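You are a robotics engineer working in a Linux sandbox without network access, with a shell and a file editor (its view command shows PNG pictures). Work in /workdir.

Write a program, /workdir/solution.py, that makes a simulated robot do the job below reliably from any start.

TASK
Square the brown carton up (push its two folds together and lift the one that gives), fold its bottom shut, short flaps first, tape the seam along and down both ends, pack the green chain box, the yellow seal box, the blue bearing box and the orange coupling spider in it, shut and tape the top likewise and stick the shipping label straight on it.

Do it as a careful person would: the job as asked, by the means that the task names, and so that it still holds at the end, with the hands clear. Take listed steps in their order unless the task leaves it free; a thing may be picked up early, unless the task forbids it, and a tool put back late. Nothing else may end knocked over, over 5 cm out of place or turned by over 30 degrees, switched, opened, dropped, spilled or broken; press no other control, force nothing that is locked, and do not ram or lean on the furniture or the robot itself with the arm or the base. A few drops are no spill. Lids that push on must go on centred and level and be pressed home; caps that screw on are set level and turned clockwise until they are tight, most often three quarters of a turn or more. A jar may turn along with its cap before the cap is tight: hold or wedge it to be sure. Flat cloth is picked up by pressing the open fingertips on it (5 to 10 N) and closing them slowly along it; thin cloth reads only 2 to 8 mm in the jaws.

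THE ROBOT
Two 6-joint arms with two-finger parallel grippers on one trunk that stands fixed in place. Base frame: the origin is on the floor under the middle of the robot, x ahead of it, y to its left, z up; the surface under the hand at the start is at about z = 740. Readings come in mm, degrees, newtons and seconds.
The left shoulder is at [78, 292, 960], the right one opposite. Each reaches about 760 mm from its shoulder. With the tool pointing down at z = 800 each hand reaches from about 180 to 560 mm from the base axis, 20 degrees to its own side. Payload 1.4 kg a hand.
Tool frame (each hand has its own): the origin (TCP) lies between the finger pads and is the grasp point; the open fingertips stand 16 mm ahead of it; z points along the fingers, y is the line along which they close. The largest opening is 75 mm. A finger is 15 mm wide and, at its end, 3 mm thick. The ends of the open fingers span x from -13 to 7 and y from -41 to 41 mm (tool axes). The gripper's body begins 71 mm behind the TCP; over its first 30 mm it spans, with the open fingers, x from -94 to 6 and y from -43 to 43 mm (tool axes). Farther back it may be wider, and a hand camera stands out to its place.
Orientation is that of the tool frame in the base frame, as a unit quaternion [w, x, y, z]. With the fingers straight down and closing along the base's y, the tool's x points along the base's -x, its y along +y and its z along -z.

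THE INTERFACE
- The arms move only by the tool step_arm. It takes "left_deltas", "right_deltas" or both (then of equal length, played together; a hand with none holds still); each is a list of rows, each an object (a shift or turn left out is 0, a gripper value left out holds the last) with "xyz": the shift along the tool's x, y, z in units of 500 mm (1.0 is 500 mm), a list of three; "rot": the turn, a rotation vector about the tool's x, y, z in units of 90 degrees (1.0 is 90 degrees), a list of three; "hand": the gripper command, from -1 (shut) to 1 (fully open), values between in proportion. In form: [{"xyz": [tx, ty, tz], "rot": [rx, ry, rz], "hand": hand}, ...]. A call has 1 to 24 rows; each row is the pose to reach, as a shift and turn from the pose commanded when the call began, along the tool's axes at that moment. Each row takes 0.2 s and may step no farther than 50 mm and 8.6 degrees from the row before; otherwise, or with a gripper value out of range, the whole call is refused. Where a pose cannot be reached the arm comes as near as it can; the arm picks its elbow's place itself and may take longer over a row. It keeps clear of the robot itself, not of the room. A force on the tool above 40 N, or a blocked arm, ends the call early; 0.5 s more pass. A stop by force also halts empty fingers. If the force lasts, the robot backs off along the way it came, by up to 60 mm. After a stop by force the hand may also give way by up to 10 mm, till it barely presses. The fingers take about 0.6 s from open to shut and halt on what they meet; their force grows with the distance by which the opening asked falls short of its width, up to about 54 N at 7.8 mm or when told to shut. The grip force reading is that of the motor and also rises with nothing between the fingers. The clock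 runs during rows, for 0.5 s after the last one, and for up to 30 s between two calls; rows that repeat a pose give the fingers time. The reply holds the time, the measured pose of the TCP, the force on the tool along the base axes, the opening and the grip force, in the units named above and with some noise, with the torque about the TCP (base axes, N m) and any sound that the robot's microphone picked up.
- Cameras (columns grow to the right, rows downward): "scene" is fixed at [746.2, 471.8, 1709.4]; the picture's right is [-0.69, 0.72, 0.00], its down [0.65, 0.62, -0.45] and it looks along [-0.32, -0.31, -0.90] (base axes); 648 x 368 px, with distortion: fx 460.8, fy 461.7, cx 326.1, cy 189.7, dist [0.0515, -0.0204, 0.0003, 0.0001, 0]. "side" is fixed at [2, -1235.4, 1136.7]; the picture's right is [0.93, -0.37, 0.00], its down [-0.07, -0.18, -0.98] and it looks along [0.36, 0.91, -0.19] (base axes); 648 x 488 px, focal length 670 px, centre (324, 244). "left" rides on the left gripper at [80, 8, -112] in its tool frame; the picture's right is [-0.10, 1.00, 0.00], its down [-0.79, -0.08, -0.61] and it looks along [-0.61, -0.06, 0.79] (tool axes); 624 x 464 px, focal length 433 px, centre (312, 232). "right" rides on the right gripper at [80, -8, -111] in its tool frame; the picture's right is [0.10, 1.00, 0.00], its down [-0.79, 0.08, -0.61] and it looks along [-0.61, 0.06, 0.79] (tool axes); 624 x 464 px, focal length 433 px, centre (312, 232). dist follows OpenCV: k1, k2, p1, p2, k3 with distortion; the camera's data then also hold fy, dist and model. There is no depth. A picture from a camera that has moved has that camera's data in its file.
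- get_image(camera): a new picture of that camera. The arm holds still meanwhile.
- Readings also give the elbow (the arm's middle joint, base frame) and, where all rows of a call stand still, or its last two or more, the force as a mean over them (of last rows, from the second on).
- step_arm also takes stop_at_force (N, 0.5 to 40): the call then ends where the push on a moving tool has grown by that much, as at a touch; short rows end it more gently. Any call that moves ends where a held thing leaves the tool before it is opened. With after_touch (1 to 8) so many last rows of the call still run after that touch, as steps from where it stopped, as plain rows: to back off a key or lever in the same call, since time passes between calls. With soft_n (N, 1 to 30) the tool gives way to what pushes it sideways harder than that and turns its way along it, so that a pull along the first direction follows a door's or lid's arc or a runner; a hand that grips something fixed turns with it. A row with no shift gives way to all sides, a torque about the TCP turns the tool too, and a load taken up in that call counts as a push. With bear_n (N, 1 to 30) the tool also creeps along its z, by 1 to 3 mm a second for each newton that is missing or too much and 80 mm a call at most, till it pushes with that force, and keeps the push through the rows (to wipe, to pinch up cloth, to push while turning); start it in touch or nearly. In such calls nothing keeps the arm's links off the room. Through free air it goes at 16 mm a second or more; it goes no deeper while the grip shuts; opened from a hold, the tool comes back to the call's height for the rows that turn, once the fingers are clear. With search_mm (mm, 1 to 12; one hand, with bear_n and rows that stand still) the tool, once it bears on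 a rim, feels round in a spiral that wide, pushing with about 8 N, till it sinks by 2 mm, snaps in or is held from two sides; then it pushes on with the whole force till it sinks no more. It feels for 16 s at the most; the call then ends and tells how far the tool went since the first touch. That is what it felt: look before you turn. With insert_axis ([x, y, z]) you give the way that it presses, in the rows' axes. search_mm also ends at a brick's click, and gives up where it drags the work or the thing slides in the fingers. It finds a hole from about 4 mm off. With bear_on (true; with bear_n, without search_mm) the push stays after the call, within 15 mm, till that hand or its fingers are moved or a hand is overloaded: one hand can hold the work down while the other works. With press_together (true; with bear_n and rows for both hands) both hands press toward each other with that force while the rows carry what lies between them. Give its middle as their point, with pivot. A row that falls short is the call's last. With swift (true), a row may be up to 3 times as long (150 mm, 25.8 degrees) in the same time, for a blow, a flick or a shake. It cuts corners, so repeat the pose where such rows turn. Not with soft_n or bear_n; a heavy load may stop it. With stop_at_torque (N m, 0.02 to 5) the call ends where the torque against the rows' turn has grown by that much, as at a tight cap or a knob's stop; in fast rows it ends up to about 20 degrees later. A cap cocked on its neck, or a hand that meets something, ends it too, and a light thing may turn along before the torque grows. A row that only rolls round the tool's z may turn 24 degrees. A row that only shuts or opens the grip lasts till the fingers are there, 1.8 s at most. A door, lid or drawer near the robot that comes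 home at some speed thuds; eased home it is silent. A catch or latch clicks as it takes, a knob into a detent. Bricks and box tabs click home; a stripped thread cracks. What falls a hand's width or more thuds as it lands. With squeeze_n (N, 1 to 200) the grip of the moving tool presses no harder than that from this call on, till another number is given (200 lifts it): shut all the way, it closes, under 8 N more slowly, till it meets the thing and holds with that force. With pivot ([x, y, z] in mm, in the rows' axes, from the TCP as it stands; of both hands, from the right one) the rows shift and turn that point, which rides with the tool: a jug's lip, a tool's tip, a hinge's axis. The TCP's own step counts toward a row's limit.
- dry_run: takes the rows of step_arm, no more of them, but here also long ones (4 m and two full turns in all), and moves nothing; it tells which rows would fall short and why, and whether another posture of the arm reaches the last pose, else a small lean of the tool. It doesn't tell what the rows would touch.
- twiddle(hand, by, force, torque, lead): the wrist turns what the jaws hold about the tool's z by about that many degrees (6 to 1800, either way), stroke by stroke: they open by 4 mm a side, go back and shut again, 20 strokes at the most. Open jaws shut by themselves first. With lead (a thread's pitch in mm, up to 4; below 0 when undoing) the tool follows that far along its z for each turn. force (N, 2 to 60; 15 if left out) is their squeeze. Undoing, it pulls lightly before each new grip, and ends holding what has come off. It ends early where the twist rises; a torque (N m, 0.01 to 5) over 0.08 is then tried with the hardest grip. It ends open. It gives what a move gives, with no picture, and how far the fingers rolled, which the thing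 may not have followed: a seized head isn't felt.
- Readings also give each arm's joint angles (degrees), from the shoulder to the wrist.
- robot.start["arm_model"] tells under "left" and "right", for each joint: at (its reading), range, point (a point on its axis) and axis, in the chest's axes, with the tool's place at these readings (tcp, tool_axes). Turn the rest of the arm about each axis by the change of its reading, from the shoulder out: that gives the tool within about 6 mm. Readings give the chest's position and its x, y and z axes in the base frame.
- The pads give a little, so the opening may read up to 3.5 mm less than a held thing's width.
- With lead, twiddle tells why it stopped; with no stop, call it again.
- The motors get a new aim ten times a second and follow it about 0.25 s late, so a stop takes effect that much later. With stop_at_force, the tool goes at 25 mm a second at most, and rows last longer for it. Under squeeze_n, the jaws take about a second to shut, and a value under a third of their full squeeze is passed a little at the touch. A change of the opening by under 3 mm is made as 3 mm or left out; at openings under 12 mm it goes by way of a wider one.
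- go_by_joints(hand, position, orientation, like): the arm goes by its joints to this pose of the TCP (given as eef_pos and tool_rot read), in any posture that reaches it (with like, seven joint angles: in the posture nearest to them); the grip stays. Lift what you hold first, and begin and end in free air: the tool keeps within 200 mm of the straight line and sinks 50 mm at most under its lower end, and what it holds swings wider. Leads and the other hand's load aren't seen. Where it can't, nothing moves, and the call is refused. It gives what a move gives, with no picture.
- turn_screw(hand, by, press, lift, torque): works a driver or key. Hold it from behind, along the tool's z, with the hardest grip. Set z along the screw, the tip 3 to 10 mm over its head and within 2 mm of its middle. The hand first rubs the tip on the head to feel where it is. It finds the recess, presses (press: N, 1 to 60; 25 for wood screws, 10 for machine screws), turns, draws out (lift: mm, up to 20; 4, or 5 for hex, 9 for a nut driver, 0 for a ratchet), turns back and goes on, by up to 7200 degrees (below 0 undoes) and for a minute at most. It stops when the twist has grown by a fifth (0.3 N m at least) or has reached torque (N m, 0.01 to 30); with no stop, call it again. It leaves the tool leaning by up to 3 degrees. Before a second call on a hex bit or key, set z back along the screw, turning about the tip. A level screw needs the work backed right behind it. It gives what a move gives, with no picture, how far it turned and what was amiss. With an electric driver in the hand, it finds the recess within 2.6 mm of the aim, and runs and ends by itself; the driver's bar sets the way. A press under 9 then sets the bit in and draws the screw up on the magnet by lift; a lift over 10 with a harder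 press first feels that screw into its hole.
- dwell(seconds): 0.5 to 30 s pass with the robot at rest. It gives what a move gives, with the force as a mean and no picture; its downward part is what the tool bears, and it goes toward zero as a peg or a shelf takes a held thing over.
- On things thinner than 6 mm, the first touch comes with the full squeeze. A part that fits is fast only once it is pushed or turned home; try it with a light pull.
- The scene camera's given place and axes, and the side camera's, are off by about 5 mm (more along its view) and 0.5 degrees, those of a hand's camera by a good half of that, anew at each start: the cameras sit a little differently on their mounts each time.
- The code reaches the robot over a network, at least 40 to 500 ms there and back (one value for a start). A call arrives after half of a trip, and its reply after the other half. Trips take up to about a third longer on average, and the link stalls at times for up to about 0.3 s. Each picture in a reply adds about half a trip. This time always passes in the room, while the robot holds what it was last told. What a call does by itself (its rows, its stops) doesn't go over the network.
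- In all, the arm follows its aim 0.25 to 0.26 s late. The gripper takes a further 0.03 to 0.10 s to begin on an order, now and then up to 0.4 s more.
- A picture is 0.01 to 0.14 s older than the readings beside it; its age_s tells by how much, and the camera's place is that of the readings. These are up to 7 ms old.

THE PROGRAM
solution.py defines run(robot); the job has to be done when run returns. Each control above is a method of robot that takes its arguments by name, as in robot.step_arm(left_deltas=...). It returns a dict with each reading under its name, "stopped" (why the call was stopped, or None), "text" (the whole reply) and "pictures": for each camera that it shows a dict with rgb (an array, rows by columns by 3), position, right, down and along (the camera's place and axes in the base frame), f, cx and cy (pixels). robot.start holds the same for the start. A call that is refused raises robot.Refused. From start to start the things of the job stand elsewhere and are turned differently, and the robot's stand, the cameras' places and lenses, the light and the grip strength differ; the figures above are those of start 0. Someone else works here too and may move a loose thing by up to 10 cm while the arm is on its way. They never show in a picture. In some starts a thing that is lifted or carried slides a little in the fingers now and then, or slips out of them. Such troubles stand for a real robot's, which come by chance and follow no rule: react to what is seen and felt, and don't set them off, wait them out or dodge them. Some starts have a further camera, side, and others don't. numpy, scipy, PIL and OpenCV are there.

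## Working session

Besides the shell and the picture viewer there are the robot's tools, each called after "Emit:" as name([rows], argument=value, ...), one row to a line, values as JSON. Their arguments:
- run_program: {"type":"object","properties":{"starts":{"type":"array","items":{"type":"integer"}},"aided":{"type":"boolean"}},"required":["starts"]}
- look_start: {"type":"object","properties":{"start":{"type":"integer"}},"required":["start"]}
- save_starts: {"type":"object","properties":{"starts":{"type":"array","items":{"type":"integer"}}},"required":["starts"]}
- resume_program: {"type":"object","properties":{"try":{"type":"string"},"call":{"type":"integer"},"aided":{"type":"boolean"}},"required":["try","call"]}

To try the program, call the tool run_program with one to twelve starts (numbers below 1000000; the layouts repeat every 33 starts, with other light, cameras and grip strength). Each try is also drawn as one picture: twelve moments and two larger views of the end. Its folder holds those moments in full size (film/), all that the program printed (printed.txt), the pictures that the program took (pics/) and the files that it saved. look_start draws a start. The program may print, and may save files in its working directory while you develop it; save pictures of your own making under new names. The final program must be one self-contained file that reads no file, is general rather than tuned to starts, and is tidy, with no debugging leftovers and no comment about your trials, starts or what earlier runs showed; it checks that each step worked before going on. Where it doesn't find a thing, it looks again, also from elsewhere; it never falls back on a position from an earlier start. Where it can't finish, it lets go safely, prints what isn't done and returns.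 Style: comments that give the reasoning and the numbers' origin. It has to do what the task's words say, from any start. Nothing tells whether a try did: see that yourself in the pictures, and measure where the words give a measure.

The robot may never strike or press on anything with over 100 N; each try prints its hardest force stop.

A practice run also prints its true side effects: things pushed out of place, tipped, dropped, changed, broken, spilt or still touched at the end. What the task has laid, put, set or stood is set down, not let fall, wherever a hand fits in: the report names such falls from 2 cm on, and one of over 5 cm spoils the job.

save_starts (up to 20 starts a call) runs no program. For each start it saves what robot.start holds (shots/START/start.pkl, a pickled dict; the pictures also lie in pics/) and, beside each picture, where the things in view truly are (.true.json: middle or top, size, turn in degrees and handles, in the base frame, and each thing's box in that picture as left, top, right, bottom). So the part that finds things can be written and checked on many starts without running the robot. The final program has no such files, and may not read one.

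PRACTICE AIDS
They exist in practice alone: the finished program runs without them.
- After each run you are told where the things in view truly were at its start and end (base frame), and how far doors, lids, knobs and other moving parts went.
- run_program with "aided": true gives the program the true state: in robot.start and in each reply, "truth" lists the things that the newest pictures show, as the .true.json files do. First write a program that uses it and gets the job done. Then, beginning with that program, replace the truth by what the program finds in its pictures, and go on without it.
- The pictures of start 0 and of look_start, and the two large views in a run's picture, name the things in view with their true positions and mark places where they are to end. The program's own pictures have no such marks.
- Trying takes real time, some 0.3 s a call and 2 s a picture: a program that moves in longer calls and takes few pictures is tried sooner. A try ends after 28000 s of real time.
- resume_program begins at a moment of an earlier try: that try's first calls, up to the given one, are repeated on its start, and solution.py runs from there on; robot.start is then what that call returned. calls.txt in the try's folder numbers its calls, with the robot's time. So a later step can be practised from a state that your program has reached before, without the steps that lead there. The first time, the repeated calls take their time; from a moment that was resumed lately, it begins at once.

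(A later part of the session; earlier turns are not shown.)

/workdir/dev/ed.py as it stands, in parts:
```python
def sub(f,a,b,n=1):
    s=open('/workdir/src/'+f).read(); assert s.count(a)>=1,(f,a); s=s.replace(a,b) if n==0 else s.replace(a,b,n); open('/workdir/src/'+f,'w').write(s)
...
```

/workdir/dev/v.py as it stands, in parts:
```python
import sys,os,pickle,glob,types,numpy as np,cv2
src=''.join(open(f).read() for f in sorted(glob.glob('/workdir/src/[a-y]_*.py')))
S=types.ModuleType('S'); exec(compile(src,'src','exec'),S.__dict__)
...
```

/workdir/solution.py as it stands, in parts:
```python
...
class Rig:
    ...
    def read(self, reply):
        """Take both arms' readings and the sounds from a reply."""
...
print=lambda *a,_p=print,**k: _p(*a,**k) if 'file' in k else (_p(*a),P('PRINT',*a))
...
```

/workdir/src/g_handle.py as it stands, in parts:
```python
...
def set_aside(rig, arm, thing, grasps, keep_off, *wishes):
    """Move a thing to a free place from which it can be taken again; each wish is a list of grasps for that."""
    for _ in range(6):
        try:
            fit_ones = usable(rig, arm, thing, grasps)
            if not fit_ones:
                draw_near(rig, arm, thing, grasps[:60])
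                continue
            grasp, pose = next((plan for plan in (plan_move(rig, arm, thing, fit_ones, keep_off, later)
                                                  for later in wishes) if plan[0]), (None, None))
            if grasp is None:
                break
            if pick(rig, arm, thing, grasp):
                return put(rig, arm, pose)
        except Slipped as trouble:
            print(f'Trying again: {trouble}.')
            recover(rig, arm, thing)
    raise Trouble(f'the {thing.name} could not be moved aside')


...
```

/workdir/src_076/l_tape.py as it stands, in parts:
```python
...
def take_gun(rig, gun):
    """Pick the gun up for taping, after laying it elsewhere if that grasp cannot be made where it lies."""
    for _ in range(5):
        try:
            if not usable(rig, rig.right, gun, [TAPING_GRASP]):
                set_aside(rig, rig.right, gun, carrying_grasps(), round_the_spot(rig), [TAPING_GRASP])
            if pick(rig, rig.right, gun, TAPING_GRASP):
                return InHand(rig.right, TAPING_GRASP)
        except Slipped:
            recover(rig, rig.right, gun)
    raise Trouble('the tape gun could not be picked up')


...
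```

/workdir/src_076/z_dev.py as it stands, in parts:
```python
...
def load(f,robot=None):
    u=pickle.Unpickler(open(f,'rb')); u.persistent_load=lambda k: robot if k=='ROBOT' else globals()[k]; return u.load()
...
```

```bash
cd /workdir && cat > dev/e1.py <<'E'
from ed import *
sub('l_tape.py','''        except Slipped:
''','''        except Slipped as trouble:
            print(f'Trying again: {trouble}.')
''')
E
cd dev && python3 e1.py && cd .. && python3 - <<'E'
import re,glob
for f in glob.glob('/workdir/src/[a-y]_*.py'):
    s=open(f).read()
    s=re.sub(r'^# -{10,} (.*)$',lambda m:'# '+'-'*(117-len(m[1]))+' '+m[1],s,flags=re.M)
    open(f,'w').write(s)
E
dev/build.sh && awk 'length>120{print FNR}' solution.py; wc solution.py; grep -n "^# ---" solution.py | cut -c1-8,100-; python3 -m pyflakes solution.py 2>&1 | head; rm -rf src_077; cp -r src src_077; sed -n 1,29p src/d_eyes.py; sed -n 92,232p src/d_eyes.py
```

```text
  2611  17724 130534 solution.py
30:# ------------------ geometry
94:# ---------------------- arms
228:# -------------------- motion
481:# ------------------ pictures
801:# -------------------- things
1022:# -------------------- survey
1205:# ------- moving loose things
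1429:# -ing and sliding the carton
1620:# --------------- squaring up
1731:# -------------- turning over
1799:# --------------------- flaps
1952:# -------------------- taping
2213:# ------------------- packing
2335:# ----------------- labelling
2515:# ------------------- the job
python3.13: No module named pyflakes


# ------------------------------------------------------------------------------------------------------------- pictures

WIDTH, HEIGHT, FOCAL = 624, 464, 433.0
CENTRE = vec(311.5, 231.5)
WOBBLE = vec(1, 1, 1, 0.2, 0.2, 0.2)    # what a calibrated camera still errs from picture to picture
RANGING = vec(0, 0, 8, 0, 0, 0)         # and its distance from a thing, which only a near one of known size reveals
# What the left hand's own open fingers and body hide in its picture; the right hand's is the mirror image.
OWN_HAND = [[(195, 183), (208, 200), (206, 440), (0, 464), (10, 380), (150, 235)],
            [(424, 163), (416, 175), (440, 372), (624, 372), (624, 330), (520, 245)],
            [(318, 380), (624, 365), (624, 464), (206, 464), (206, 440), (318, 432)]]


def open_view(arm):
    """The pixels of a hand's picture that its own fingers leave free."""
    hidden = np.zeros((HEIGHT, WIDTH), np.uint8)
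    for corners in OWN_HAND:
        cv2.fillPoly(hidden, [np.int32(corners)], 1)
    return cv2.dilate(hidden, np.ones((25, 25), np.uint8))[:, ::arm.side] == 0


def project(camera, points):
    """Pixels and depths of points for one camera or a stack of cameras."""
    place, axes = camera
    v = (points - place[..., None, :]) @ axes
    return CENTRE + FOCAL * v[..., :2] / np.maximum(v[..., 2:], 1), v[..., 2]


    def cast(self, eye, directions):
        """For each ray the block that it meets first (-1: none), the distance and the face's normal."""
        origin = np.einsum('bij,bi->bj', self.axes, eye - self.middle)
        way = np.einsum('bij,ni->nbj', self.axes, directions) + 1e-9
        near = (-np.sign(way) * self.half - origin) / way
        far = (np.sign(way) * self.half - origin) / way
        depth = np.where((near.max(-1) < far.min(-1)) & (near.max(-1) > 0), near.max(-1), np.inf)
        first, n = depth.argmin(1), np.arange(len(directions))
        face = near[n, first].argmax(-1)
        normal = -self.axes[first, :, face] * np.sign(way[n, first, face])[:, None]
        return np.where(np.isfinite(depth[n, first]), first, -1), depth[n, first], normal

    def edges(self, shot, camera, spacing):
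        """Points on the edges that the shot should show: block, place in it, and the outward normal in the picture."""
        index, local, along = [], [], []
        for b, half in enumerate(self.half):
            eye = (camera[0] - self.middle[b]) @ self.axes[b]
            for k, i, j in ((0, 1, 2), (1, 2, 0), (2, 0, 1)):
                count = int(2 * half[k] / spacing)
                for si, sj in ((1, 1), (1, -1), (-1, 1), (-1, -1)):
                    faces = int(si * eye[i] > half[i]) + int(sj * eye[j] > half[j])
                    # A board's narrow side hardly differs from its face, so only its outline counts.
                    if count and (faces == 1 or faces == 2 and half.min() > 5):
                        points = np.zeros((count, 3))
                        points[:, k], points[:, i], points[:, j] = (np.arange(count) * 2 + 1) / count - 1, si, sj
                        index += [b] * count
                        local += list(points)
                        along += [self.axes[b, :, k]] * count
        index, local = np.array(index), np.array(local)
        points = self.place(index, local)
        pixels = project(camera, points)[0]
        normal = unit(project(camera, points + along)[0] - pixels + 1e-9) @ vec([0, 1], [-1, 0])
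        normal *= np.sign(((pixels - project(camera, self.middle[index])[0]) * normal).sum(1) + 1e-9)[:, None]
        inner, outer = (self.cast(camera[0], rays(camera, pixels + s * normal)) for s in (-0.7, 2.5))
        distinct = (outer[0] < 0) | (outer[1] > norm(points - camera[0]) + 12) | ((inner[2] * outer[2]).sum(1) < 0.7)
        unhidden = (inner[1] > norm(points - camera[0]) - 8) & (outer[1] > norm(points - camera[0]) - 8)
        keep = distinct & unhidden & shot.shows(points, camera)
        return index[keep], local[keep], normal[keep]


def find_edges(shot, pixels, normals, reach):
    """The strongest edge within `reach` pixels along each normal: its offset and its strength."""
    steps = np.arange(-reach - 1, reach + 2)
    sideways = normals @ vec([0, 1], [-1, 0])
    grid = (pixels[:, None, None] + steps[:, None, None] * normals[:, None, None]
            + vec(-2, 0, 2)[:, None] * sideways[:, None, None])
    profile = shot.sample(shot.tones, grid).mean(2)
    slope = norm(profile[:, 2:] - profile[:, :-2]) * lookup(shot.clear, grid[:, 1:-1, 1])
    peak = np.zeros_like(slope)
    peak[:, 1:-1] = slope[:, 1:-1] * (slope[:, 1:-1] >= np.maximum(slope[:, 2:], slope[:, :-2]))
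    best = (np.sqrt(np.minimum(peak, 0.5)) * np.exp(-0.5 * (steps[1:-1] / reach) ** 2)).argmax(1).clip(1, 2 * reach - 1)
    before, at, after = (slope[np.arange(len(best)), best + k] for k in (-1, 0, 1))
    fraction = np.clip((after - before) / (2 * np.maximum(2 * at - before - after, 1e-6)), -0.5, 0.5)
    return best - reach + fraction, peak[np.arange(len(best)), best]


def fit(shots, thing, unknowns, reaches=(12, 8, 5, 3, 3), spacing=7.0, keep=True):
    """Adjust the unknowns till the thing's edges lie on those in the shots.

    Each unknown is (array, spread): the array is changed in place, and held to its first value with that
    spread. Returns the share of the expected edge points that were found within 1.5 pixels or 1.3 mm."""
    slots = [(array, k) for array, spread in unknowns for k in np.flatnonzero(np.broadcast_to(spread, array.shape))]
    spreads = np.concatenate([np.broadcast_to(spread, array.shape).ravel() for array, spread in unknowns])
    spreads = spreads[spreads > 0]
    prior = vec(*(array[k] for array, k in slots))

    def misses(values):
        for (array, k), value in zip(slots, values):
            array[k] = value
        blocks = Blocks(thing.blocks())
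        return np.concatenate([(project(shot.camera, blocks.place(index, local))[0] * normal).sum(1) - target
                               for shot, index, local, normal, target in matches])

    values = prior.copy()
    for reach in reaches:
        blocks, matches, strength, within = Blocks(thing.blocks()), [], [], []
        for shot in shots:
            camera = shot.camera
            index, local, normal = blocks.edges(shot, camera, spacing)
            if len(index):
                pixels, depth = project(camera, blocks.place(index, local))
                offset, found = find_edges(shot, pixels, normal, reach)
                matches.append((shot, index, local, normal, (pixels * normal).sum(1) + offset))
                strength.append(found)
                within.append(np.clip(1.3 * FOCAL / depth, 1.5, 3))
        if not matches:
            return 0.0
        # Grain alone gives slopes of about 0.03. Points along one edge err together, so each counts a quarter.
        trust = 0.25 * np.clip((np.concatenate(strength) - 0.03) / 0.1, 0, 1)
        miss = misses(values)
        slopes = np.column_stack([misses(values + step) - miss for step in np.eye(len(values)) * 0.01]) / 0.01
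        change = np.zeros(len(values))
        for scale in np.geomspace(reach, max(1, reach / 4), 8):
            weight = trust / (1 + ((miss + slopes @ change) / scale) ** 2) ** 2
            change = -np.linalg.solve(slopes.T @ (slopes * weight[:, None]) + np.diag(spreads ** -2.0),
                                      slopes.T @ (weight * miss) + (values - prior) / spreads ** 2)
        values = values + change
        miss = misses(values)
    if not keep:
        misses(prior)
    return np.mean((np.abs(miss) < np.concatenate(within)) & (trust > 0.05))


def contrast(shots, thing, shifts, spacing):
    """For each shift of a thing the sum of the contrasts across its edges in the shots, and the number of points."""
    blocks, total, count = Blocks(thing.blocks()), np.zeros(len(shifts)), 0
    for shot in shots:
        index, local, normal = blocks.edges(shot, shot.camera, spacing)
        if len(index):
            pixels = project(shot.camera, (blocks.place(index, local) + shifts[:, None]).reshape(-1, 3))[0]
            pixels = pixels.reshape(len(shifts), -1, 2)
            step = norm(shot.sample(shot.soft, pixels + 2.5 * normal) - shot.sample(shot.soft, pixels - 2.5 * normal))
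            total += (np.sqrt(np.minimum(step, 0.8)) * lookup(shot.clear, pixels)).sum(1)
            count += len(index)
    return total, count


def search(shots, thing, span, yaws, step=3.0, spacing=9.0):
    """Try shifts of up to `span` mm and these turns on a thing; leave it where its edges meet the most contrast."""
    pose = thing.pose
    steps = np.arange(-span, span + 1, step)
    shifts = np.stack(np.meshgrid(steps, steps, [0]), -1).reshape(-1, 3)
    first, best = pose.copy(), (-1, pose.copy())
    for yaw in yaws:
        pose[2] = first[2] + yaw
        total, count = contrast(shots, thing, shifts, spacing)
        if total.max() / (count + 10) > best[0]:
            best = total.max() / (count + 10), np.r_[first[:2] + shifts[total.argmax(), :2], pose[2:]]
    pose[:] = best[1]
    return best[0]


def sweep(shots, thing, angles, k, values):
    """Try these values for one of a thing's angles and leave it at the best; an edge on plain card counts against."""
    scores = []
    for angles[k] in values:
        total, count = contrast(shots, thing, np.zeros((1, 3)), 7.0)
        scores.append(total[0] - 0.3 * count)
    angles[k] = values[np.argmax(scores)]
```

```bash
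cd /workdir && python3 - <<'E'
import pickle,glob,json,collections
C=collections.Counter()
for f in glob.glob('shots/*/start.pkl'):
    s=pickle.load(open(f,'rb'))
    for h in('left','right'):
        p=s['pictures'][h]; C[(round(p['f'],1),p['cx'],p['cy'],p['rgb'].shape,'dist' in p)]+=1
print(C)
C=collections.Counter()
for d in glob.glob('runs/07[36]*'):
    for f in sorted(glob.glob(d+'/pics/*left.json'))[:1]+sorted(glob.glob(d+'/pics/*right.json'))[:1]:
        p=json.load(open(f)); C[str({k:p[k] for k in p if k in('f','cx','cy','dist','fy')})]+=1
print(C)
E
df -h /workdir | tail -1; ls runs/076_start39/pics | head -5;  ls runs/076_start39/pics | wc -l
```

```text
Counter({(432.8, 312.0, 232.0, (464, 624, 3), False): 66})
Counter({"{'f': 432.8, 'cx': 312.0, 'cy': 232.0}": 44})
/dev/vda        252G  4.1G   78G   6% /
000_left.json
000_left.png
000_right.json
000_right.png
000_scene.json
222
```

Emit:
run_program(starts=[72,69,71,74,76,78,84,86,87,90,93,95])

```text
start 72: the program ran to its end; ended at 1894 s after 790 calls; force stops 0; side effects: none; picture: runs/077_start72/film.png
truly, at the start (base frame, mm): brown carton middle [449.0, 0.0, 742.0], turned -79.0 degrees; green chain box middle [682.0, 382.0, 752.0], turned 78.0 degrees; brown carton inside top [405.0, -8.0, 818.0], turned -79.0 degrees; yellow seal box middle [485.0, 348.0, 755.0], turned 56.0 degrees; blue bearing box middle [550.0, 192.0, 750.0], turned 45.0 degrees; orange coupling spider middle [705.0, 32.0, 749.0], turned -58.0 degrees; shipping label middle [562.0, -485.0, 815.0], turned -84.0 degrees; brown carton back bottom flap middle [390.0, -164.0, 751.0], turned to 0.0 degrees (shut 90.0, open 0.0); brown carton front bottom flap middle [362.0, -17.0, 742.0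], turned to 0.0 degrees (shut 90.0, open 0.0); brown carton left bottom flap middle [360.0, 14.0, 748.0], turned to 0.0 degrees (shut 90.0, open 0.0); brown carton right bottom flap middle [400.0, -193.0, 744.0], turned to -0.0 degrees (shut 90.0, open 0.0); brown carton back wall middle [477.0, -147.0, 751.0], turned to 178.0 degrees (shut 90.0, open 0.0); brown carton left wall middle [443.0, 29.0, 748.0], turned to 2.0 degrees (shut 90.0, open 0.0); brown carton right wall middle [483.0, -177.0, 744.0], turned to 2.0 degrees (shut 90.0, open 0.0); brown carton back top flap middle [565.0, -131.0, 751.0], turned to 0.0 degrees (shut 90.0, open 0.0); brown carton front top flap middle [536.0, 17.0, 742.0], turned to 0.0 degrees (shut 90.0, open 0.0)
truly, at the end (base frame, mm): brown carton middle [388.0, 79.0, 792.0], turned 38.0 degrees; green chain box middle [450.0, -23.0, 759.0], turned -145.0 degrees; brown carton inside top [436.0, 18.0, 748.0], turned 38.0 degrees; yellow seal box middle [422.0, 32.0, 762.0], turned -146.0 degrees; blue bearing box middle [426.0, 37.0, 787.0], turned -53.0 degrees; orange coupling spider middle [427.0, 35.0, 806.0], turned -142.0 degrees; shipping label middle [457.0, -2.0, 845.0], turned -52.0 degrees
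truly, parts that move: brown carton back bottom flap turns from 90 (shut) to 0 (open) degrees: 0 at the start, 0 to 90.3 on the way, 90 at the end; brown carton front bottom flap turns from 90 (shut) to 0 (open) degrees: 0 at the start, -0.4 to 90.3 on the way, 90 at the end; brown carton left bottom flap turns from 90 (shut) to 0 (open) degrees: 0 at the start, 0 to 157.1 on the way, 89.7 at the end; brown carton right bottom flap turns from 90 (shut) to 0 (open) degrees: -0 at the start, -0 to 156.2 on the way, 89.7 at the end; brown carton back wall turns from 90 (shut) to 0 (open) degrees: 178 at the start, 45 to 178 on the way, 92.6 at the end; brown carton left wall turns from 90 (shut) to 0 (open) degrees: 2 at the start, 2 to 135 on the way, 87.4 at the end; brown carton right wall turns from 90 (shut) to 0 (open) degrees: 2 at the start, 2 to 135 on the way, 87.4 at the end; brown carton back top flap turns from 90 (shut) to 0 (open) degrees: 0 at the start, -2 to 90.4 on the way, 90.3 at the end

start 69: the program ran to its end; ended at 1787 s after 733 calls; force stops 0; side effects: none; picture: runs/077_start69/film.png
truly, at the start (base frame, mm): brown carton middle [457.0, 19.0, 742.0], turned -71.0 degrees; green chain box middle [473.0, 446.0, 752.0], turned 123.0 degrees; brown carton inside top [415.0, 4.0, 818.0], turned -71.0 degrees; yellow seal box middle [362.0, 375.0, 755.0], turned 10.0 degrees; blue bearing box middle [379.0, 277.0, 750.0], turned 69.0 degrees; orange coupling spider middle [596.0, 256.0, 749.0], turned 86.0 degrees; shipping label middle [503.0, -493.0, 815.0], turned -78.0 degrees; brown carton front bottom flap middle [373.0, -10.0, 742.0], turned to 0.0 degrees (shut 90.0, open 0.0); brown carton left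 bottom flap middle [367.0, 20.0, 748.0], turned to 0.0 degrees (shut 90.0, open 0.0); brown carton back bottom flap middle [421.0, -152.0, 751.0], turned to 0.0 degrees (shut 90.0, open 0.0); brown carton right bottom flap middle [434.0, -179.0, 744.0], turned to -0.0 degrees (shut 90.0, open 0.0); brown carton left wall middle [447.0, 47.0, 748.0], turned to 2.0 degrees (shut 90.0, open 0.0); brown carton back wall middle [505.0, -124.0, 751.0], turned to 178.0 degrees (shut 90.0, open 0.0); brown carton left top flap middle [528.0, 74.0, 748.0], turned to 0.0 degrees (shut 90.0, open 0.0); brown carton front top flap middle [541.0, 47.0, 742.0], turned to 0.0 degrees (shut 90.0, open 0.0); brown carton back top flap middle [589.0, -95.0, 751.0], turned to 0.0 degrees (shut 90.0, open 0.0)
truly, at the end (base frame, mm): brown carton middle [382.0, 80.0, 792.0], turned 37.0 degrees; green chain box middle [441.0, -26.0, 758.0], turned 34.0 degrees; brown carton inside top [428.0, 19.0, 748.0], turned 37.0 degrees; yellow seal box middle [414.0, 32.0, 762.0], turned -145.0 degrees; blue bearing box middle [419.0, 37.0, 787.0], turned -55.0 degrees; orange coupling spider middle [421.0, 36.0, 806.0], turned 162.0 degrees; shipping label middle [453.0, -3.0, 845.0], turned -53.0 degrees
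truly, parts that move: brown carton front bottom flap turns from 90 (shut) to 0 (open) degrees: 0 at the start, -0.5 to 90.3 on the way, 90 at the end; brown carton left bottom flap turns from 90 (shut) to 0 (open) degrees: 0 at the start, 0 to 156.2 on the way, 89.7 at the end; brown carton back bottom flap turns from 90 (shut) to 0 (open) degrees: 0 at the start, 0 to 90.3 on the way, 90 at the end; brown carton right bottom flap turns from 90 (shut) to 0 (open) degrees: -0 at the start, -0 to 159.5 on the way, 89.7 at the end; brown carton left wall turns from 90 (shut) to 0 (open) degrees: 2 at the start, 2 to 135 on the way, 87.9 at the end; brown carton back wall turns from 90 (shut) to 0 (open) degrees: 178 at the start, 45 to 178 on the way, 92.1 at the end; brown carton left top flap turns from 90 (shut) to 0 (open) degrees: 0 at the start, 0 to 152.5 on the way, 90 at the end; brown carton front top flap turns from 90 (shut) to 0 (open) degrees: 0 at the start, 0 to 90.3 on the way, 90 at the end

start 71: the program ran to its end; ended at 1560 s after 735 calls; force stops 0; side effects: none; picture: runs/077_start71/film.png
truly, at the start (base frame, mm): brown carton middle [366.0, 53.0, 742.0], turned -81.0 degrees; green chain box middle [563.0, 264.0, 752.0], turned 78.0 degrees; brown carton inside top [322.0, 47.0, 818.0], turned -81.0 degrees; yellow seal box middle [352.0, 355.0, 755.0], turned 30.0 degrees; blue bearing box middle [327.0, 487.0, 750.0], turned 4.0 degrees; orange coupling spider middle [526.0, 443.0, 749.0], turned 136.0 degrees; shipping label middle [469.0, -428.0, 815.0], turned -123.0 degrees; brown carton back bottom flap middle [301.0, -108.0, 751.0], turned to 0.0 degrees (shut 90.0, open 0.0); brown carton front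 bottom flap middle [279.0, 40.0, 742.0], turned to 0.0 degrees (shut 90.0, open 0.0); brown carton left bottom flap middle [278.0, 70.0, 748.0], turned to 0.0 degrees (shut 90.0, open 0.0); brown carton right bottom flap middle [309.0, -137.0, 744.0], turned to -0.0 degrees (shut 90.0, open 0.0); brown carton back wall middle [389.0, -95.0, 751.0], turned to 178.0 degrees (shut 90.0, open 0.0); brown carton left wall middle [362.0, 83.0, 748.0], turned to 2.0 degrees (shut 90.0, open 0.0); brown carton right wall middle [393.0, -125.0, 744.0], turned to 2.0 degrees (shut 90.0, open 0.0); brown carton back top flap middle [477.0, -82.0, 751.0], turned to 0.0 degrees (shut 90.0, open 0.0); brown carton front top flap middle [454.0, 67.0, 742.0], turned to 0.0 degrees (shut 90.0, open 0.0)
truly, at the end (base frame, mm): brown carton middle [382.0, 76.0, 792.0], turned 37.0 degrees; green chain box middle [442.0, -30.0, 758.0], turned -141.0 degrees; brown carton inside top [428.0, 14.0, 748.0], turned 37.0 degrees; yellow seal box middle [412.0, 27.0, 762.0], turned 33.0 degrees; blue bearing box middle [417.0, 32.0, 787.0], turned 35.0 degrees; orange coupling spider middle [416.0, 31.0, 806.0], turned -143.0 degrees; shipping label middle [452.0, -1.0, 845.0], turned -52.0 degrees
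truly, parts that move: brown carton back bottom flap turns from 90 (shut) to 0 (open) degrees: 0 at the start, 0 to 90.3 on the way, 90 at the end; brown carton front bottom flap turns from 90 (shut) to 0 (open) degrees: 0 at the start, -0.3 to 90.3 on the way, 90 at the end; brown carton left bottom flap turns from 90 (shut) to 0 (open) degrees: 0 at the start, 0 to 155.9 on the way, 89.7 at the end; brown carton right bottom flap turns from 90 (shut) to 0 (open) degrees: -0 at the start, -0 to 154.9 on the way, 89.7 at the end; brown carton back wall turns from 90 (shut) to 0 (open) degrees: 178 at the start, 45 to 178 on the way, 91.7 at the end; brown carton left wall turns from 90 (shut) to 0 (open) degrees: 2 at the start, 2 to 135 on the way, 88.3 at the end; brown carton right wall turns from 90 (shut) to 0 (open) degrees: 2 at the start, 2 to 135 on the way, 88.3 at the end; brown carton back top flap turns from 90 (shut) to 0 (open) degrees: 0 at the start, -2.6 to 90.6 on the way, 90.5 at the end

start 74: the program ran to its end; ended at 1735 s after 814 calls; force stops 0; side effects: none; picture: runs/077_start74/film.png
truly, at the start (base frame, mm): brown carton middle [297.0, -32.0, 742.0], turned -95.0 degrees; green chain box middle [547.0, 116.0, 752.0], turned -2.0 degrees; brown carton inside top [252.0, -28.0, 818.0], turned -95.0 degrees; yellow seal box middle [370.0, 307.0, 755.0], turned 163.0 degrees; blue bearing box middle [234.0, 352.0, 750.0], turned 132.0 degrees; orange coupling spider middle [307.0, 136.0, 749.0], turned -46.0 degrees; shipping label middle [408.0, -554.0, 815.0], turned -56.0 degrees; brown carton left wall middle [299.0, -2.0, 748.0], turned to 2.0 degrees (shut 90.0, open 0.0); brown carton back wall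 middle [284.0, -182.0, 751.0], turned to 178.0 degrees (shut 90.0, open 0.0); brown carton back top flap middle [372.0, -189.0, 751.0], turned to 0.0 degrees (shut 90.0, open 0.0); brown carton left top flap middle [384.0, -10.0, 748.0], turned to 0.0 degrees (shut 90.0, open 0.0); brown carton left bottom flap middle [215.0, 5.0, 748.0], turned to 0.0 degrees (shut 90.0, open 0.0); brown carton right wall middle [281.0, -212.0, 744.0], turned to 2.0 degrees (shut 90.0, open 0.0); brown carton back bottom flap middle [195.0, -174.0, 751.0], turned to 0.0 degrees (shut 90.0, open 0.0); brown carton right bottom flap middle [197.0, -204.0, 744.0], turned to -0.0 degrees (shut 90.0, open 0.0); brown carton front top flap middle [385.0, -40.0, 742.0], turned to 0.0 degrees (shut 90.0, open 0.0)
truly, at the end (base frame, mm): brown carton middle [382.0, 76.0, 792.0], turned 38.0 degrees; green chain box middle [442.0, -21.0, 759.0], turned -143.0 degrees; brown carton inside top [429.0, 16.0, 748.0], turned 38.0 degrees; yellow seal box middle [413.0, 32.0, 762.0], turned 34.0 degrees; blue bearing box middle [421.0, 29.0, 787.0], turned 36.0 degrees; orange coupling spider middle [419.0, 31.0, 806.0], turned 98.0 degrees; shipping label middle [460.0, -1.0, 845.0], turned -53.0 degrees
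truly, parts that move: brown carton left wall turns from 90 (shut) to 0 (open) degrees: 2 at the start, 2 to 135 on the way, 87.4 at the end; brown carton back wall turns from 90 (shut) to 0 (open) degrees: 178 at the start, 45 to 178 on the way, 92.6 at the end; brown carton back top flap turns from 90 (shut) to 0 (open) degrees: 0 at the start, -4 to 90.3 on the way, 90.3 at the end; brown carton left top flap turns from 90 (shut) to 0 (open) degrees: 0 at the start, 0 to 165.2 on the way, 91.2 at the end; brown carton left bottom flap turns from 90 (shut) to 0 (open) degrees: 0 at the start, 0 to 163.7 on the way, 89.7 at the end; brown carton right wall turns from 90 (shut) to 0 (open) degrees: 2 at the start, 2 to 135 on the way, 87.4 at the end; brown carton back bottom flap turns from 90 (shut) to 0 (open) degrees: 0 at the start, 0 to 90.4 on the way, 90 at the end; brown carton right bottom flap turns from 90 (shut) to 0 (open) degrees: -0 at the start, -0 to 166.5 on the way, 89.7 at the end

start 76: the program ran to its end; ended at 2003 s after 826 calls; force stops 0; side effects: none; picture: runs/077_start76/film.png
truly, at the start (base frame, mm): brown carton middle [354.0, 89.0, 742.0], turned -84.0 degrees; green chain box middle [411.0, 485.0, 752.0], turned 141.0 degrees; brown carton inside top [310.0, 84.0, 818.0], turned -84.0 degrees; yellow seal box middle [477.0, 352.0, 755.0], turned -15.0 degrees; blue bearing box middle [323.0, 281.0, 750.0], turned -126.0 degrees; orange coupling spider middle [506.0, 262.0, 749.0], turned 92.0 degrees; shipping label middle [453.0, -448.0, 815.0], turned -109.0 degrees; brown carton back bottom flap middle [280.0, -69.0, 751.0], turned to 0.0 degrees (shut 90.0, open 0.0); brown carton front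 bottom flap middle [266.0, 80.0, 742.0], turned to 0.0 degrees (shut 90.0, open 0.0); brown carton left bottom flap middle [267.0, 110.0, 748.0], turned to 0.0 degrees (shut 90.0, open 0.0); brown carton right bottom flap middle [287.0, -99.0, 744.0], turned to -0.0 degrees (shut 90.0, open 0.0); brown carton back wall middle [369.0, -61.0, 751.0], turned to 178.0 degrees (shut 90.0, open 0.0); brown carton left wall middle [351.0, 119.0, 748.0], turned to 2.0 degrees (shut 90.0, open 0.0); brown carton right wall middle [372.0, -91.0, 744.0], turned to 2.0 degrees (shut 90.0, open 0.0); brown carton back top flap middle [457.0, -52.0, 751.0], turned to 0.0 degrees (shut 90.0, open 0.0); brown carton front top flap middle [443.0, 97.0, 742.0], turned to 0.0 degrees (shut 90.0, open 0.0)
truly, at the end (base frame, mm): brown carton middle [384.0, 78.0, 792.0], turned 36.0 degrees; green chain box middle [441.0, -25.0, 759.0], turned 34.0 degrees; brown carton inside top [429.0, 16.0, 748.0], turned 36.0 degrees; yellow seal box middle [414.0, 30.0, 762.0], turned -147.0 degrees; blue bearing box middle [418.0, 31.0, 787.0], turned 124.0 degrees; orange coupling spider middle [419.0, 32.0, 806.0], turned -145.0 degrees; shipping label middle [450.0, -5.0, 845.0], turned -53.0 degrees
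truly, parts that move: brown carton back bottom flap turns from 90 (shut) to 0 (open) degrees: 0 at the start, 0 to 90.3 on the way, 90 at the end; brown carton front bottom flap turns from 90 (shut) to 0 (open) degrees: 0 at the start, -0.8 to 90.3 on the way, 90 at the end; brown carton left bottom flap turns from 90 (shut) to 0 (open) degrees: 0 at the start, 0 to 159.2 on the way, 89.7 at the end; brown carton right bottom flap turns from 90 (shut) to 0 (open) degrees: -0 at the start, -0 to 155.5 on the way, 89.7 at the end; brown carton back wall turns from 90 (shut) to 0 (open) degrees: 178 at the start, 45 to 178 on the way, 91.1 at the end; brown carton left wall turns from 90 (shut) to 0 (open) degrees: 2 at the start, 2 to 135 on the way, 88.9 at the end; brown carton right wall turns from 90 (shut) to 0 (open) degrees: 2 at the start, 2 to 135 on the way, 88.9 at the end; brown carton back top flap turns from 90 (shut) to 0 (open) degrees: 0 at the start, -2.4 to 90.3 on the way, 90.2 at the end

start 78: the program ran to its end; ended at 1706 s after 842 calls; force stops 0; side effects: none; picture: runs/077_start78/film.png
truly, at the start (base frame, mm): green chain box middle [412.0, 318.0, 752.0], turned -85.0 degrees; brown carton inside top [397.0, -20.0, 818.0], turned -1.0 degrees; yellow seal box middle [317.0, 370.0, 755.0], turned -60.0 degrees; blue bearing box middle [313.0, 257.0, 750.0], turned 128.0 degrees; orange coupling spider middle [266.0, 160.0, 749.0], turned 76.0 degrees; shipping label middle [420.0, -396.0, 815.0], turned -97.0 degrees; brown carton left top flap middle [368.0, 110.0, 748.0], turned to 0.0 degrees (shut 90.0, open 0.0); brown carton front top flap middle [398.0, 113.0, 742.0], turned to 0.0 degrees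 (shut 90.0, open 0.0); label feeder middle [445.0, -400.0, 777.0], turned -97.0 degrees; brown carton left wall middle [367.0, 25.0, 748.0], turned to 2.0 degrees (shut 90.0, open 0.0); brown carton back top flap middle [548.0, 111.0, 751.0], turned to 0.0 degrees (shut 90.0, open 0.0); brown carton back wall middle [547.0, 22.0, 751.0], turned to 178.0 degrees (shut 90.0, open 0.0); brown carton left bottom flap middle [366.0, -60.0, 748.0], turned to 0.0 degrees (shut 90.0, open 0.0); brown carton front bottom flap middle [396.0, -64.0, 742.0], turned to 0.0 degrees (shut 90.0, open 0.0); brown carton back bottom flap middle [546.0, -66.0, 751.0], turned to 0.0 degrees (shut 90.0, open 0.0); brown carton right bottom flap middle [576.0, -63.0, 744.0], turned to -0.0 degrees (shut 90.0, open 0.0)
truly, at the end (base frame, mm): brown carton middle [379.0, 75.0, 792.0], turned 35.0 degrees; green chain box middle [434.0, -31.0, 759.0], turned -150.0 degrees; brown carton inside top [423.0, 13.0, 748.0], turned 35.0 degrees; yellow seal box middle [411.0, 28.0, 762.0], turned -148.0 degrees; blue bearing box middle [412.0, 31.0, 787.0], turned -56.0 degrees; orange coupling spider middle [414.0, 29.0, 806.0], turned -84.0 degrees; shipping label middle [443.0, -7.0, 845.0], turned -52.0 degrees
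truly, parts that move: brown carton left top flap turns from 90 (shut) to 0 (open) degrees: 0 at the start, 0 to 152.4 on the way, 90 at the end; brown carton front top flap turns from 90 (shut) to 0 (open) degrees: 0 at the start, 0 to 90.3 on the way, 90.2 at the end; brown carton left wall turns from 90 (shut) to 0 (open) degrees: 2 at the start, 2 to 135 on the way, 87.9 at the end; brown carton back top flap turns from 90 (shut) to 0 (open) degrees: 0 at the start, -2.9 to 90.3 on the way, 90.3 at the end; brown carton back wall turns from 90 (shut) to 0 (open) degrees: 178 at the start, 45 to 178 on the way, 92.1 at the end; brown carton left bottom flap turns from 90 (shut) to 0 (open) degrees: 0 at the start, 0 to 166.2 on the way, 89.7 at the end; brown carton front bottom flap turns from 90 (shut) to 0 (open) degrees: 0 at the start, 0 to 90.4 on the way, 90 at the end; brown carton back bottom flap turns from 90 (shut) to 0 (open) degrees: 0 at the start, 0 to 90.4 on the way, 90 at the end
Trying again: the blue bearing box slipped out of the fingers.

start 84: the program ran to its end; ended at 1671 s after 755 calls; force stops 0; side effects: none; picture: runs/077_start84/film.png
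truly, at the start (base frame, mm): brown carton middle [453.0, 131.0, 742.0], turned -71.0 degrees; green chain box middle [671.0, 406.0, 752.0], turned 110.0 degrees; brown carton inside top [411.0, 116.0, 818.0], turned -71.0 degrees; yellow seal box middle [468.0, 462.0, 755.0], turned -117.0 degrees; blue bearing box middle [518.0, 321.0, 750.0], turned 155.0 degrees; orange coupling spider middle [619.0, 260.0, 749.0], turned -42.0 degrees; shipping label middle [481.0, -411.0, 815.0], turned -106.0 degrees; brown carton back bottom flap middle [418.0, -40.0, 751.0], turned to 0.0 degrees (shut 90.0, open 0.0); brown carton right bottom flap middle [431.0, -67.0, 744.0], turned to -0.0 degrees (shut 90.0, open 0.0); brown carton front bottom flap middle [369.0, 102.0, 742.0], turned to 0.0 degrees (shut 90.0, open 0.0); brown carton left bottom flap middle [363.0, 132.0, 748.0], turned to 0.0 degrees (shut 90.0, open 0.0); brown carton back wall middle [502.0, -11.0, 751.0], turned to 178.0 degrees (shut 90.0, open 0.0); brown carton right wall middle [512.0, -40.0, 744.0], turned to 2.0 degrees (shut 90.0, open 0.0); brown carton left wall middle [444.0, 159.0, 748.0], turned to 2.0 degrees (shut 90.0, open 0.0); brown carton left top flap middle [524.0, 187.0, 748.0], turned to 0.0 degrees (shut 90.0, open 0.0); brown carton back top flap middle [586.0, 18.0, 751.0], turned to 0.0 degrees (shut 90.0, open 0.0)
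truly, at the end (base frame, mm): brown carton middle [398.0, 77.0, 792.0], turned 37.0 degrees; green chain box middle [457.0, -30.0, 758.0], turned 34.0 degrees; brown carton inside top [445.0, 16.0, 748.0], turned 37.0 degrees; yellow seal box middle [430.0, 28.0, 762.0], turned -147.0 degrees; blue bearing box middle [434.0, 29.0, 787.0], turned -54.0 degrees; orange coupling spider middle [435.0, 28.0, 806.0], turned 158.0 degrees; shipping label middle [475.0, -2.0, 845.0], turned -53.0 degrees
truly, parts that move: brown carton back bottom flap turns from 90 (shut) to 0 (open) degrees: 0 at the start, 0 to 90.3 on the way, 90 at the end; brown carton right bottom flap turns from 90 (shut) to 0 (open) degrees: -0 at the start, -0 to 156.8 on the way, 89.7 at the end; brown carton front bottom flap turns from 90 (shut) to 0 (open) degrees: 0 at the start, 0 to 90.3 on the way, 90 at the end; brown carton left bottom flap turns from 90 (shut) to 0 (open) degrees: 0 at the start, 0 to 157.8 on the way, 89.7 at the end; brown carton back wall turns from 90 (shut) to 0 (open) degrees: 178 at the start, 45 to 178 on the way, 91.7 at the end; brown carton right wall turns from 90 (shut) to 0 (open) degrees: 2 at the start, 2 to 135 on the way, 88.3 at the end; brown carton left wall turns from 90 (shut) to 0 (open) degrees: 2 at the start, 2 to 135 on the way, 88.3 at the end; brown carton left top flap turns from 90 (shut) to 0 (open) degrees: 0 at the start, 0 to 153 on the way, 90 at the end
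Trying again: the green chain box slipped out of the fingers.
Trying again: the green chain box slipped out of the fingers.

start 86: the program ran to its end; ended at 1143 s after 527 calls; force stops 0; side effects: none; picture: runs/077_start86/film.png
truly, at the start (base frame, mm): brown carton middle [402.0, 56.0, 742.0], turned -90.0 degrees; green chain box middle [406.0, 277.0, 752.0], turned 93.0 degrees; brown carton inside top [357.0, 56.0, 818.0], turned -90.0 degrees; yellow seal box middle [306.0, 366.0, 755.0], turned -10.0 degrees; blue bearing box middle [563.0, 230.0, 750.0], turned 64.0 degrees; orange coupling spider middle [249.0, 227.0, 749.0], turned 38.0 degrees; shipping label middle [481.0, -442.0, 815.0], turned -112.0 degrees; brown carton back bottom flap middle [313.0, -94.0, 751.0], turned to 0.0 degrees (shut 90.0, open 0.0); brown carton front bottom flap middle [313.0, 56.0, 742.0], turned to 0.0 degrees (shut 90.0, open 0.0); brown carton right bottom flap middle [317.0, -124.0, 744.0], turned to -0.0 degrees (shut 90.0, open 0.0); brown carton left bottom flap middle [317.0, 86.0, 748.0], turned to 0.0 degrees (shut 90.0, open 0.0); brown carton back wall middle [402.0, -94.0, 751.0], turned to 178.0 degrees (shut 90.0, open 0.0); brown carton left wall middle [402.0, 86.0, 748.0], turned to 2.0 degrees (shut 90.0, open 0.0); brown carton back top flap middle [490.0, -94.0, 751.0], turned to 0.0 degrees (shut 90.0, open 0.0); brown carton front top flap middle [491.0, 56.0, 742.0], turned to 0.0 degrees (shut 90.0, open 0.0); brown carton left top flap middle [487.0, 86.0, 748.0], turned to 0.0 degrees (shut 90.0, open 0.0)
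truly, at the end (base frame, mm): brown carton middle [392.0, -39.0, 866.0], turned -25.0 degrees; green chain box middle [422.0, 402.0, 752.0], turned 165.0 degrees; brown carton inside top [425.0, 30.0, 911.0], turned -25.0 degrees; yellow seal box middle [256.0, 464.0, 755.0], turned 90.0 degrees; blue bearing box middle [597.0, 387.0, 750.0], turned 76.0 degrees; orange coupling spider middle [332.0, 430.0, 749.0], turned -135.0 degrees; shipping label middle [481.0, -442.0, 815.0], turned -112.0 degrees; brown carton left bottom flap middle [364.0, 58.0, 913.0], turned to 90.3 degrees (shut 90.0, open 0.0)
truly, parts that move: brown carton back bottom flap turns from 90 (shut) to 0 (open) degrees: 0 at the start, 0 to 90.3 on the way, 90.3 at the end; brown carton front bottom flap turns from 90 (shut) to 0 (open) degrees: 0 at the start, -0.2 to 90.4 on the way, 90.4 at the end; brown carton right bottom flap turns from 90 (shut) to 0 (open) degrees: -0 at the start, -0 to 157.6 on the way, 90.5 at the end; brown carton left bottom flap turns from 90 (shut) to 0 (open) degrees: 0 at the start, 0 to 156.2 on the way, 90.3 at the end; brown carton back wall turns from 90 (shut) to 0 (open) degrees: 178 at the start, 45 to 178 on the way, 91.1 at the end; brown carton left wall turns from 90 (shut) to 0 (open) degrees: 2 at the start, 2 to 135 on the way, 88.9 at the end; brown carton back top flap turns from 90 (shut) to 0 (open) degrees: 0 at the start, -2.5 to 3.1 on the way, 1.1 at the end; brown carton front top flap turns from 90 (shut) to 0 (open) degrees: 0 at the start, -0.6 to 3.1 on the way, 0.3 at the end
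Trying again: the tape gun slipped out of the fingers.
Trying again: the tape gun slipped out of the fingers.
Trying again: the tape gun was not found.
Stopped: the tape gun was not found. Not done: tape the bottom seam; stand it on its bottom; pack the goods; turn the carton for its top short flaps; fold the top short flaps; turn the carton for its top long flaps; fold the top long flaps; tape the top seam; turn the carton for the label; stick the label on; put the tape gun back.

start 87: the program ran to its end; ended at 1626 s after 767 calls; force stops 0; side effects: none; picture: runs/077_start87/film.png
truly, at the start (base frame, mm): brown carton middle [420.0, 137.0, 742.0], turned -78.0 degrees; green chain box middle [687.0, 405.0, 752.0], turned -94.0 degrees; brown carton inside top [376.0, 128.0, 818.0], turned -78.0 degrees; yellow seal box middle [516.0, 477.0, 755.0], turned 54.0 degrees; blue bearing box middle [518.0, 359.0, 750.0], turned -156.0 degrees; orange coupling spider middle [606.0, 188.0, 749.0], turned -85.0 degrees; shipping label middle [552.0, -425.0, 815.0], turned -96.0 degrees; brown carton back bottom flap middle [364.0, -28.0, 751.0], turned to 0.0 degrees (shut 90.0, open 0.0); brown carton right bottom flap middle [374.0, -56.0, 744.0], turned to -0.0 degrees (shut 90.0, open 0.0); brown carton left bottom flap middle [330.0, 149.0, 748.0], turned to 0.0 degrees (shut 90.0, open 0.0); brown carton front bottom flap middle [333.0, 119.0, 742.0], turned to 0.0 degrees (shut 90.0, open 0.0); brown carton left wall middle [413.0, 167.0, 748.0], turned to 2.0 degrees (shut 90.0, open 0.0); brown carton back wall middle [451.0, -9.0, 751.0], turned to 178.0 degrees (shut 90.0, open 0.0); brown carton right wall middle [457.0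, -39.0, 744.0], turned to 2.0 degrees (shut 90.0, open 0.0); brown carton left top flap middle [496.0, 184.0, 748.0], turned to 0.0 degrees (shut 90.0, open 0.0); brown carton front top flap middle [506.0, 156.0, 742.0], turned to 0.0 degrees (shut 90.0, open 0.0)
truly, at the end (base frame, mm): brown carton middle [397.0, 75.0, 792.0], turned 37.0 degrees; green chain box middle [455.0, -28.0, 759.0], turned 34.0 degrees; brown carton inside top [443.0, 14.0, 748.0], turned 37.0 degrees; yellow seal box middle [419.0, 26.0, 761.0], turned 36.0 degrees; blue bearing box middle [434.0, 27.0, 785.0], turned 35.0 degrees; orange coupling spider middle [434.0, 29.0, 804.0], turned 40.0 degrees; shipping label middle [464.0, -5.0, 845.0], turned -53.0 degrees
truly, parts that move: brown carton back bottom flap turns from 90 (shut) to 0 (open) degrees: 0 at the start, 0 to 90.3 on the way, 90 at the end; brown carton right bottom flap turns from 90 (shut) to 0 (open) degrees: -0 at the start, -0 to 158.2 on the way, 89.7 at the end; brown carton left bottom flap turns from 90 (shut) to 0 (open) degrees: 0 at the start, 0 to 157.2 on the way, 89.7 at the end; brown carton front bottom flap turns from 90 (shut) to 0 (open) degrees: 0 at the start, 0 to 90.3 on the way, 90 at the end; brown carton left wall turns from 90 (shut) to 0 (open) degrees: 2 at the start, 2 to 135 on the way, 87.4 at the end; brown carton back wall turns from 90 (shut) to 0 (open) degrees: 178 at the start, 45 to 178 on the way, 92.6 at the end; brown carton right wall turns from 90 (shut) to 0 (open) degrees: 2 at the start, 2 to 135 on the way, 87.4 at the end; brown carton left top flap turns from 90 (shut) to 0 (open) degrees: 0 at the start, 0 to 166.1 on the way, 91.3 at the end

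start 90: the program ran to its end; ended at 1703 s after 821 calls; force stops 0; side effects: none; picture: runs/077_start90/film.png
truly, at the start (base frame, mm): brown carton middle [451.0, 103.0, 742.0], turned 1.0 degrees; green chain box middle [467.0, 452.0, 752.0], turned -124.0 degrees; brown carton inside top [451.0, 58.0, 818.0], turned 1.0 degrees; yellow seal box middle [368.0, 556.0, 755.0], turned 92.0 degrees; blue bearing box middle [624.0, 274.0, 750.0], turned -42.0 degrees; orange coupling spider middle [334.0, 457.0, 749.0], turned -38.0 degrees; shipping label middle [584.0, -383.0, 815.0], turned -86.0 degrees; brown carton left bottom flap middle [422.0, 17.0, 748.0], turned to 0.0 degrees (shut 90.0, open 0.0); brown carton left top flap middle [420.0, 187.0, 748.0], turned to 0.0 degrees (shut 90.0, open 0.0); brown carton left wall middle [421.0, 102.0, 748.0], turned to 2.0 degrees (shut 90.0, open 0.0); brown carton front top flap middle [450.0, 191.0, 742.0], turned to 0.0 degrees (shut 90.0, open 0.0); brown carton front bottom flap middle [452.0, 14.0, 742.0], turned to 0.0 degrees (shut 90.0, open 0.0); brown carton back top flap middle [600.0, 193.0, 751.0], turned to 0.0 degrees (shut 90.0, open 0.0); red tape gun middle [493.0, -171.0, 769.0], turned 3.0 degrees; brown carton back bottom flap middle [602.0, 16.0, 751.0], turned to 0.0 degrees (shut 90.0, open 0.0); brown carton back wall middle [601.0, 104.0, 751.0], turned to 178.0 degrees (shut 90.0, open 0.0)
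truly, at the end (base frame, mm): brown carton middle [390.0, 78.0, 792.0], turned 36.0 degrees; green chain box middle [448.0, -26.0, 758.0], turned -142.0 degrees; brown carton inside top [435.0, 16.0, 748.0], turned 36.0 degrees; yellow seal box middle [419.0, 31.0, 762.0], turned 32.0 degrees; blue bearing box middle [422.0, 32.0, 787.0], turned -56.0 degrees; orange coupling spider middle [426.0, 32.0, 806.0], turned -144.0 degrees; shipping label middle [461.0, 0.0, 845.0], turned -53.0 degrees
truly, parts that move: brown carton left bottom flap turns from 90 (shut) to 0 (open) degrees: 0 at the start, 0 to 158 on the way, 89.7 at the end; brown carton left top flap turns from 90 (shut) to 0 (open) degrees: 0 at the start, 0 to 162.1 on the way, 90 at the end; brown carton left wall turns from 90 (shut) to 0 (open) degrees: 2 at the start, 2 to 135 on the way, 87.4 at the end; brown carton front top flap turns from 90 (shut) to 0 (open) degrees: 0 at the start, -0.5 to 90.3 on the way, 90.2 at the end; brown carton front bottom flap turns from 90 (shut) to 0 (open) degrees: 0 at the start, 0 to 90.3 on the way, 90 at the end; brown carton back top flap turns from 90 (shut) to 0 (open) degrees: 0 at the start, -1 to 90.4 on the way, 90.3 at the end; brown carton back bottom flap turns from 90 (shut) to 0 (open) degrees: 0 at the start, -0.1 to 90.3 on the way, 90 at the end; brown carton back wall turns from 90 (shut) to 0 (open) degrees: 178 at the start, 45 to 178 on the way, 92.6 at the end

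start 93: the program ran to its end; ended at 1663 s after 806 calls; force stops 0; side effects: none; picture: runs/077_start93/film.png
truly, at the start (base frame, mm): brown carton middle [438.0, -42.0, 742.0], turned 14.0 degrees; green chain box middle [623.0, 300.0, 752.0], turned 18.0 degrees; brown carton inside top [449.0, -85.0, 818.0], turned 14.0 degrees; yellow seal box middle [418.0, 353.0, 755.0], turned -114.0 degrees; blue bearing box middle [419.0, 143.0, 750.0], turned -178.0 degrees; orange coupling spider middle [580.0, 199.0, 749.0], turned 137.0 degrees; shipping label middle [422.0, -480.0, 815.0], turned -116.0 degrees; brown carton left bottom flap middle [429.0, -132.0, 748.0], turned to 0.0 degrees (shut 90.0, open 0.0); brown carton front bottom flap middle [459.0, -128.0, 742.0], turned to 0.0 degrees (shut 90.0, open 0.0); brown carton left wall middle [408.0, -49.0, 748.0], turned to 2.0 degrees (shut 90.0, open 0.0); red tape gun middle [470.0, -307.0, 769.0], turned 8.0 degrees; brown carton left top flap middle [388.0, 33.0, 748.0], turned to 0.0 degrees (shut 90.0, open 0.0); brown carton front top flap middle [416.0, 44.0, 742.0], turned to 0.0 degrees (shut 90.0, open 0.0); brown carton back bottom flap middle [605.0, -92.0, 751.0], turned to 0.0 degrees (shut 90.0, open 0.0); brown carton back wall middle [583.0, -5.0, 751.0], turned to 178.0 degrees (shut 90.0, open 0.0); brown carton right bottom flap middle [633.0, -80.0, 744.0], turned to -0.0 degrees (shut 90.0, open 0.0)
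truly, at the end (base frame, mm): brown carton middle [376.0, 81.0, 792.0], turned 36.0 degrees; green chain box middle [436.0, -27.0, 758.0], turned -142.0 degrees; brown carton inside top [422.0, 19.0, 748.0], turned 36.0 degrees; yellow seal box middle [411.0, 31.0, 762.0], turned -147.0 degrees; blue bearing box middle [413.0, 32.0, 787.0], turned 34.0 degrees; orange coupling spider middle [412.0, 29.0, 806.0], turned -85.0 degrees; shipping label middle [448.0, 1.0, 845.0], turned -54.0 degrees
truly, parts that move: brown carton left bottom flap turns from 90 (shut) to 0 (open) degrees: 0 at the start, 0 to 156.2 on the way, 89.7 at the end; brown carton front bottom flap turns from 90 (shut) to 0 (open) degrees: 0 at the start, -1.5 to 90.3 on the way, 90 at the end; brown carton left wall turns from 90 (shut) to 0 (open) degrees: 2 at the start, 2 to 135 on the way, 88.6 at the end; brown carton left top flap turns from 90 (shut) to 0 (open) degrees: 0 at the start, 0 to 165.2 on the way, 91.3 at the end; brown carton front top flap turns from 90 (shut) to 0 (open) degrees: 0 at the start, -0.9 to 90.4 on the way, 90.3 at the end; brown carton back bottom flap turns from 90 (shut) to 0 (open) degrees: 0 at the start, -1.5 to 90.3 on the way, 90 at the end; brown carton back wall turns from 90 (shut) to 0 (open) degrees: 178 at the start, 45 to 178 on the way, 91.4 at the end; brown carton right bottom flap turns from 90 (shut) to 0 (open) degrees: -0 at the start, -0.1 to 160.6 on the way, 89.7 at the end

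start 95: the program ran to its end; ended at 1607 s after 757 calls; force stops 0; side effects: none; picture: runs/077_start95/film.png
truly, at the start (base frame, mm): brown carton middle [515.0, 170.0, 742.0], turned -90.0 degrees; green chain box middle [538.0, 365.0, 752.0], turned 28.0 degrees; brown carton inside top [470.0, 170.0, 818.0], turned -90.0 degrees; yellow seal box middle [430.0, 575.0, 755.0], turned -48.0 degrees; blue bearing box middle [659.0, 335.0, 750.0], turned -6.0 degrees; orange coupling spider middle [650.0, 492.0, 749.0], turned 49.0 degrees; shipping label middle [595.0, -320.0, 815.0], turned -90.0 degrees; brown carton left bottom flap middle [430.0, 200.0, 748.0], turned to 0.0 degrees (shut 90.0, open 0.0); brown carton back bottom flap middle [426.0, 20.0, 751.0], turned to 0.0 degrees (shut 90.0, open 0.0); brown carton right bottom flap middle [430.0, -10.0, 744.0], turned to -0.0 degrees (shut 90.0, open 0.0); brown carton front bottom flap middle [426.0, 170.0, 742.0], turned to 0.0 degrees (shut 90.0, open 0.0); brown carton left wall middle [515.0, 200.0, 748.0], turned to 2.0 degrees (shut 90.0, open 0.0); brown carton back wall middle [515.0, 20.0, 751.0], turned to 178.0 degrees (shut 90.0, open 0.0); brown carton right wall middle [515.0, -10.0, 744.0], turned to 2.0 degrees (shut 90.0, open 0.0); brown carton left top flap middle [600.0, 200.0, 748.0], turned to 0.0 degrees (shut 90.0, open 0.0); brown carton front top flap middle [604.0, 170.0, 742.0], turned to 0.0 degrees (shut 90.0, open 0.0)
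truly, at the end (base frame, mm): brown carton middle [389.0, 78.0, 792.0], turned 38.0 degrees; green chain box middle [449.0, -25.0, 759.0], turned -146.0 degrees; brown carton inside top [436.0, 17.0, 748.0], turned 38.0 degrees; yellow seal box middle [421.0, 28.0, 762.0], turned -146.0 degrees; blue bearing box middle [425.0, 33.0, 787.0], turned 36.0 degrees; orange coupling spider middle [425.0, 30.0, 806.0], turned -82.0 degrees; shipping label middle [466.0, 3.0, 845.0], turned -52.0 degrees
truly, parts that move: brown carton left bottom flap turns from 90 (shut) to 0 (open) degrees: 0 at the start, 0 to 156.5 on the way, 89.7 at the end; brown carton back bottom flap turns from 90 (shut) to 0 (open) degrees: 0 at the start, 0 to 90.3 on the way, 90 at the end; brown carton right bottom flap turns from 90 (shut) to 0 (open) degrees: -0 at the start, -0 to 157.1 on the way, 89.7 at the end; brown carton front bottom flap turns from 90 (shut) to 0 (open) degrees: 0 at the start, 0 to 90.3 on the way, 90 at the end; brown carton left wall turns from 90 (shut) to 0 (open) degrees: 2 at the start, 2 to 135 on the way, 87.4 at the end; brown carton back wall turns from 90 (shut) to 0 (open) degrees: 178 at the start, 45 to 178 on the way, 92.6 at the end; brown carton right wall turns from 90 (shut) to 0 (open) degrees: 2 at the start, 2 to 135 on the way, 87.4 at the end; brown carton left top flap turns from 90 (shut) to 0 (open) degrees: 0 at the start, 0 to 163.7 on the way, 90.8 at the end
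```

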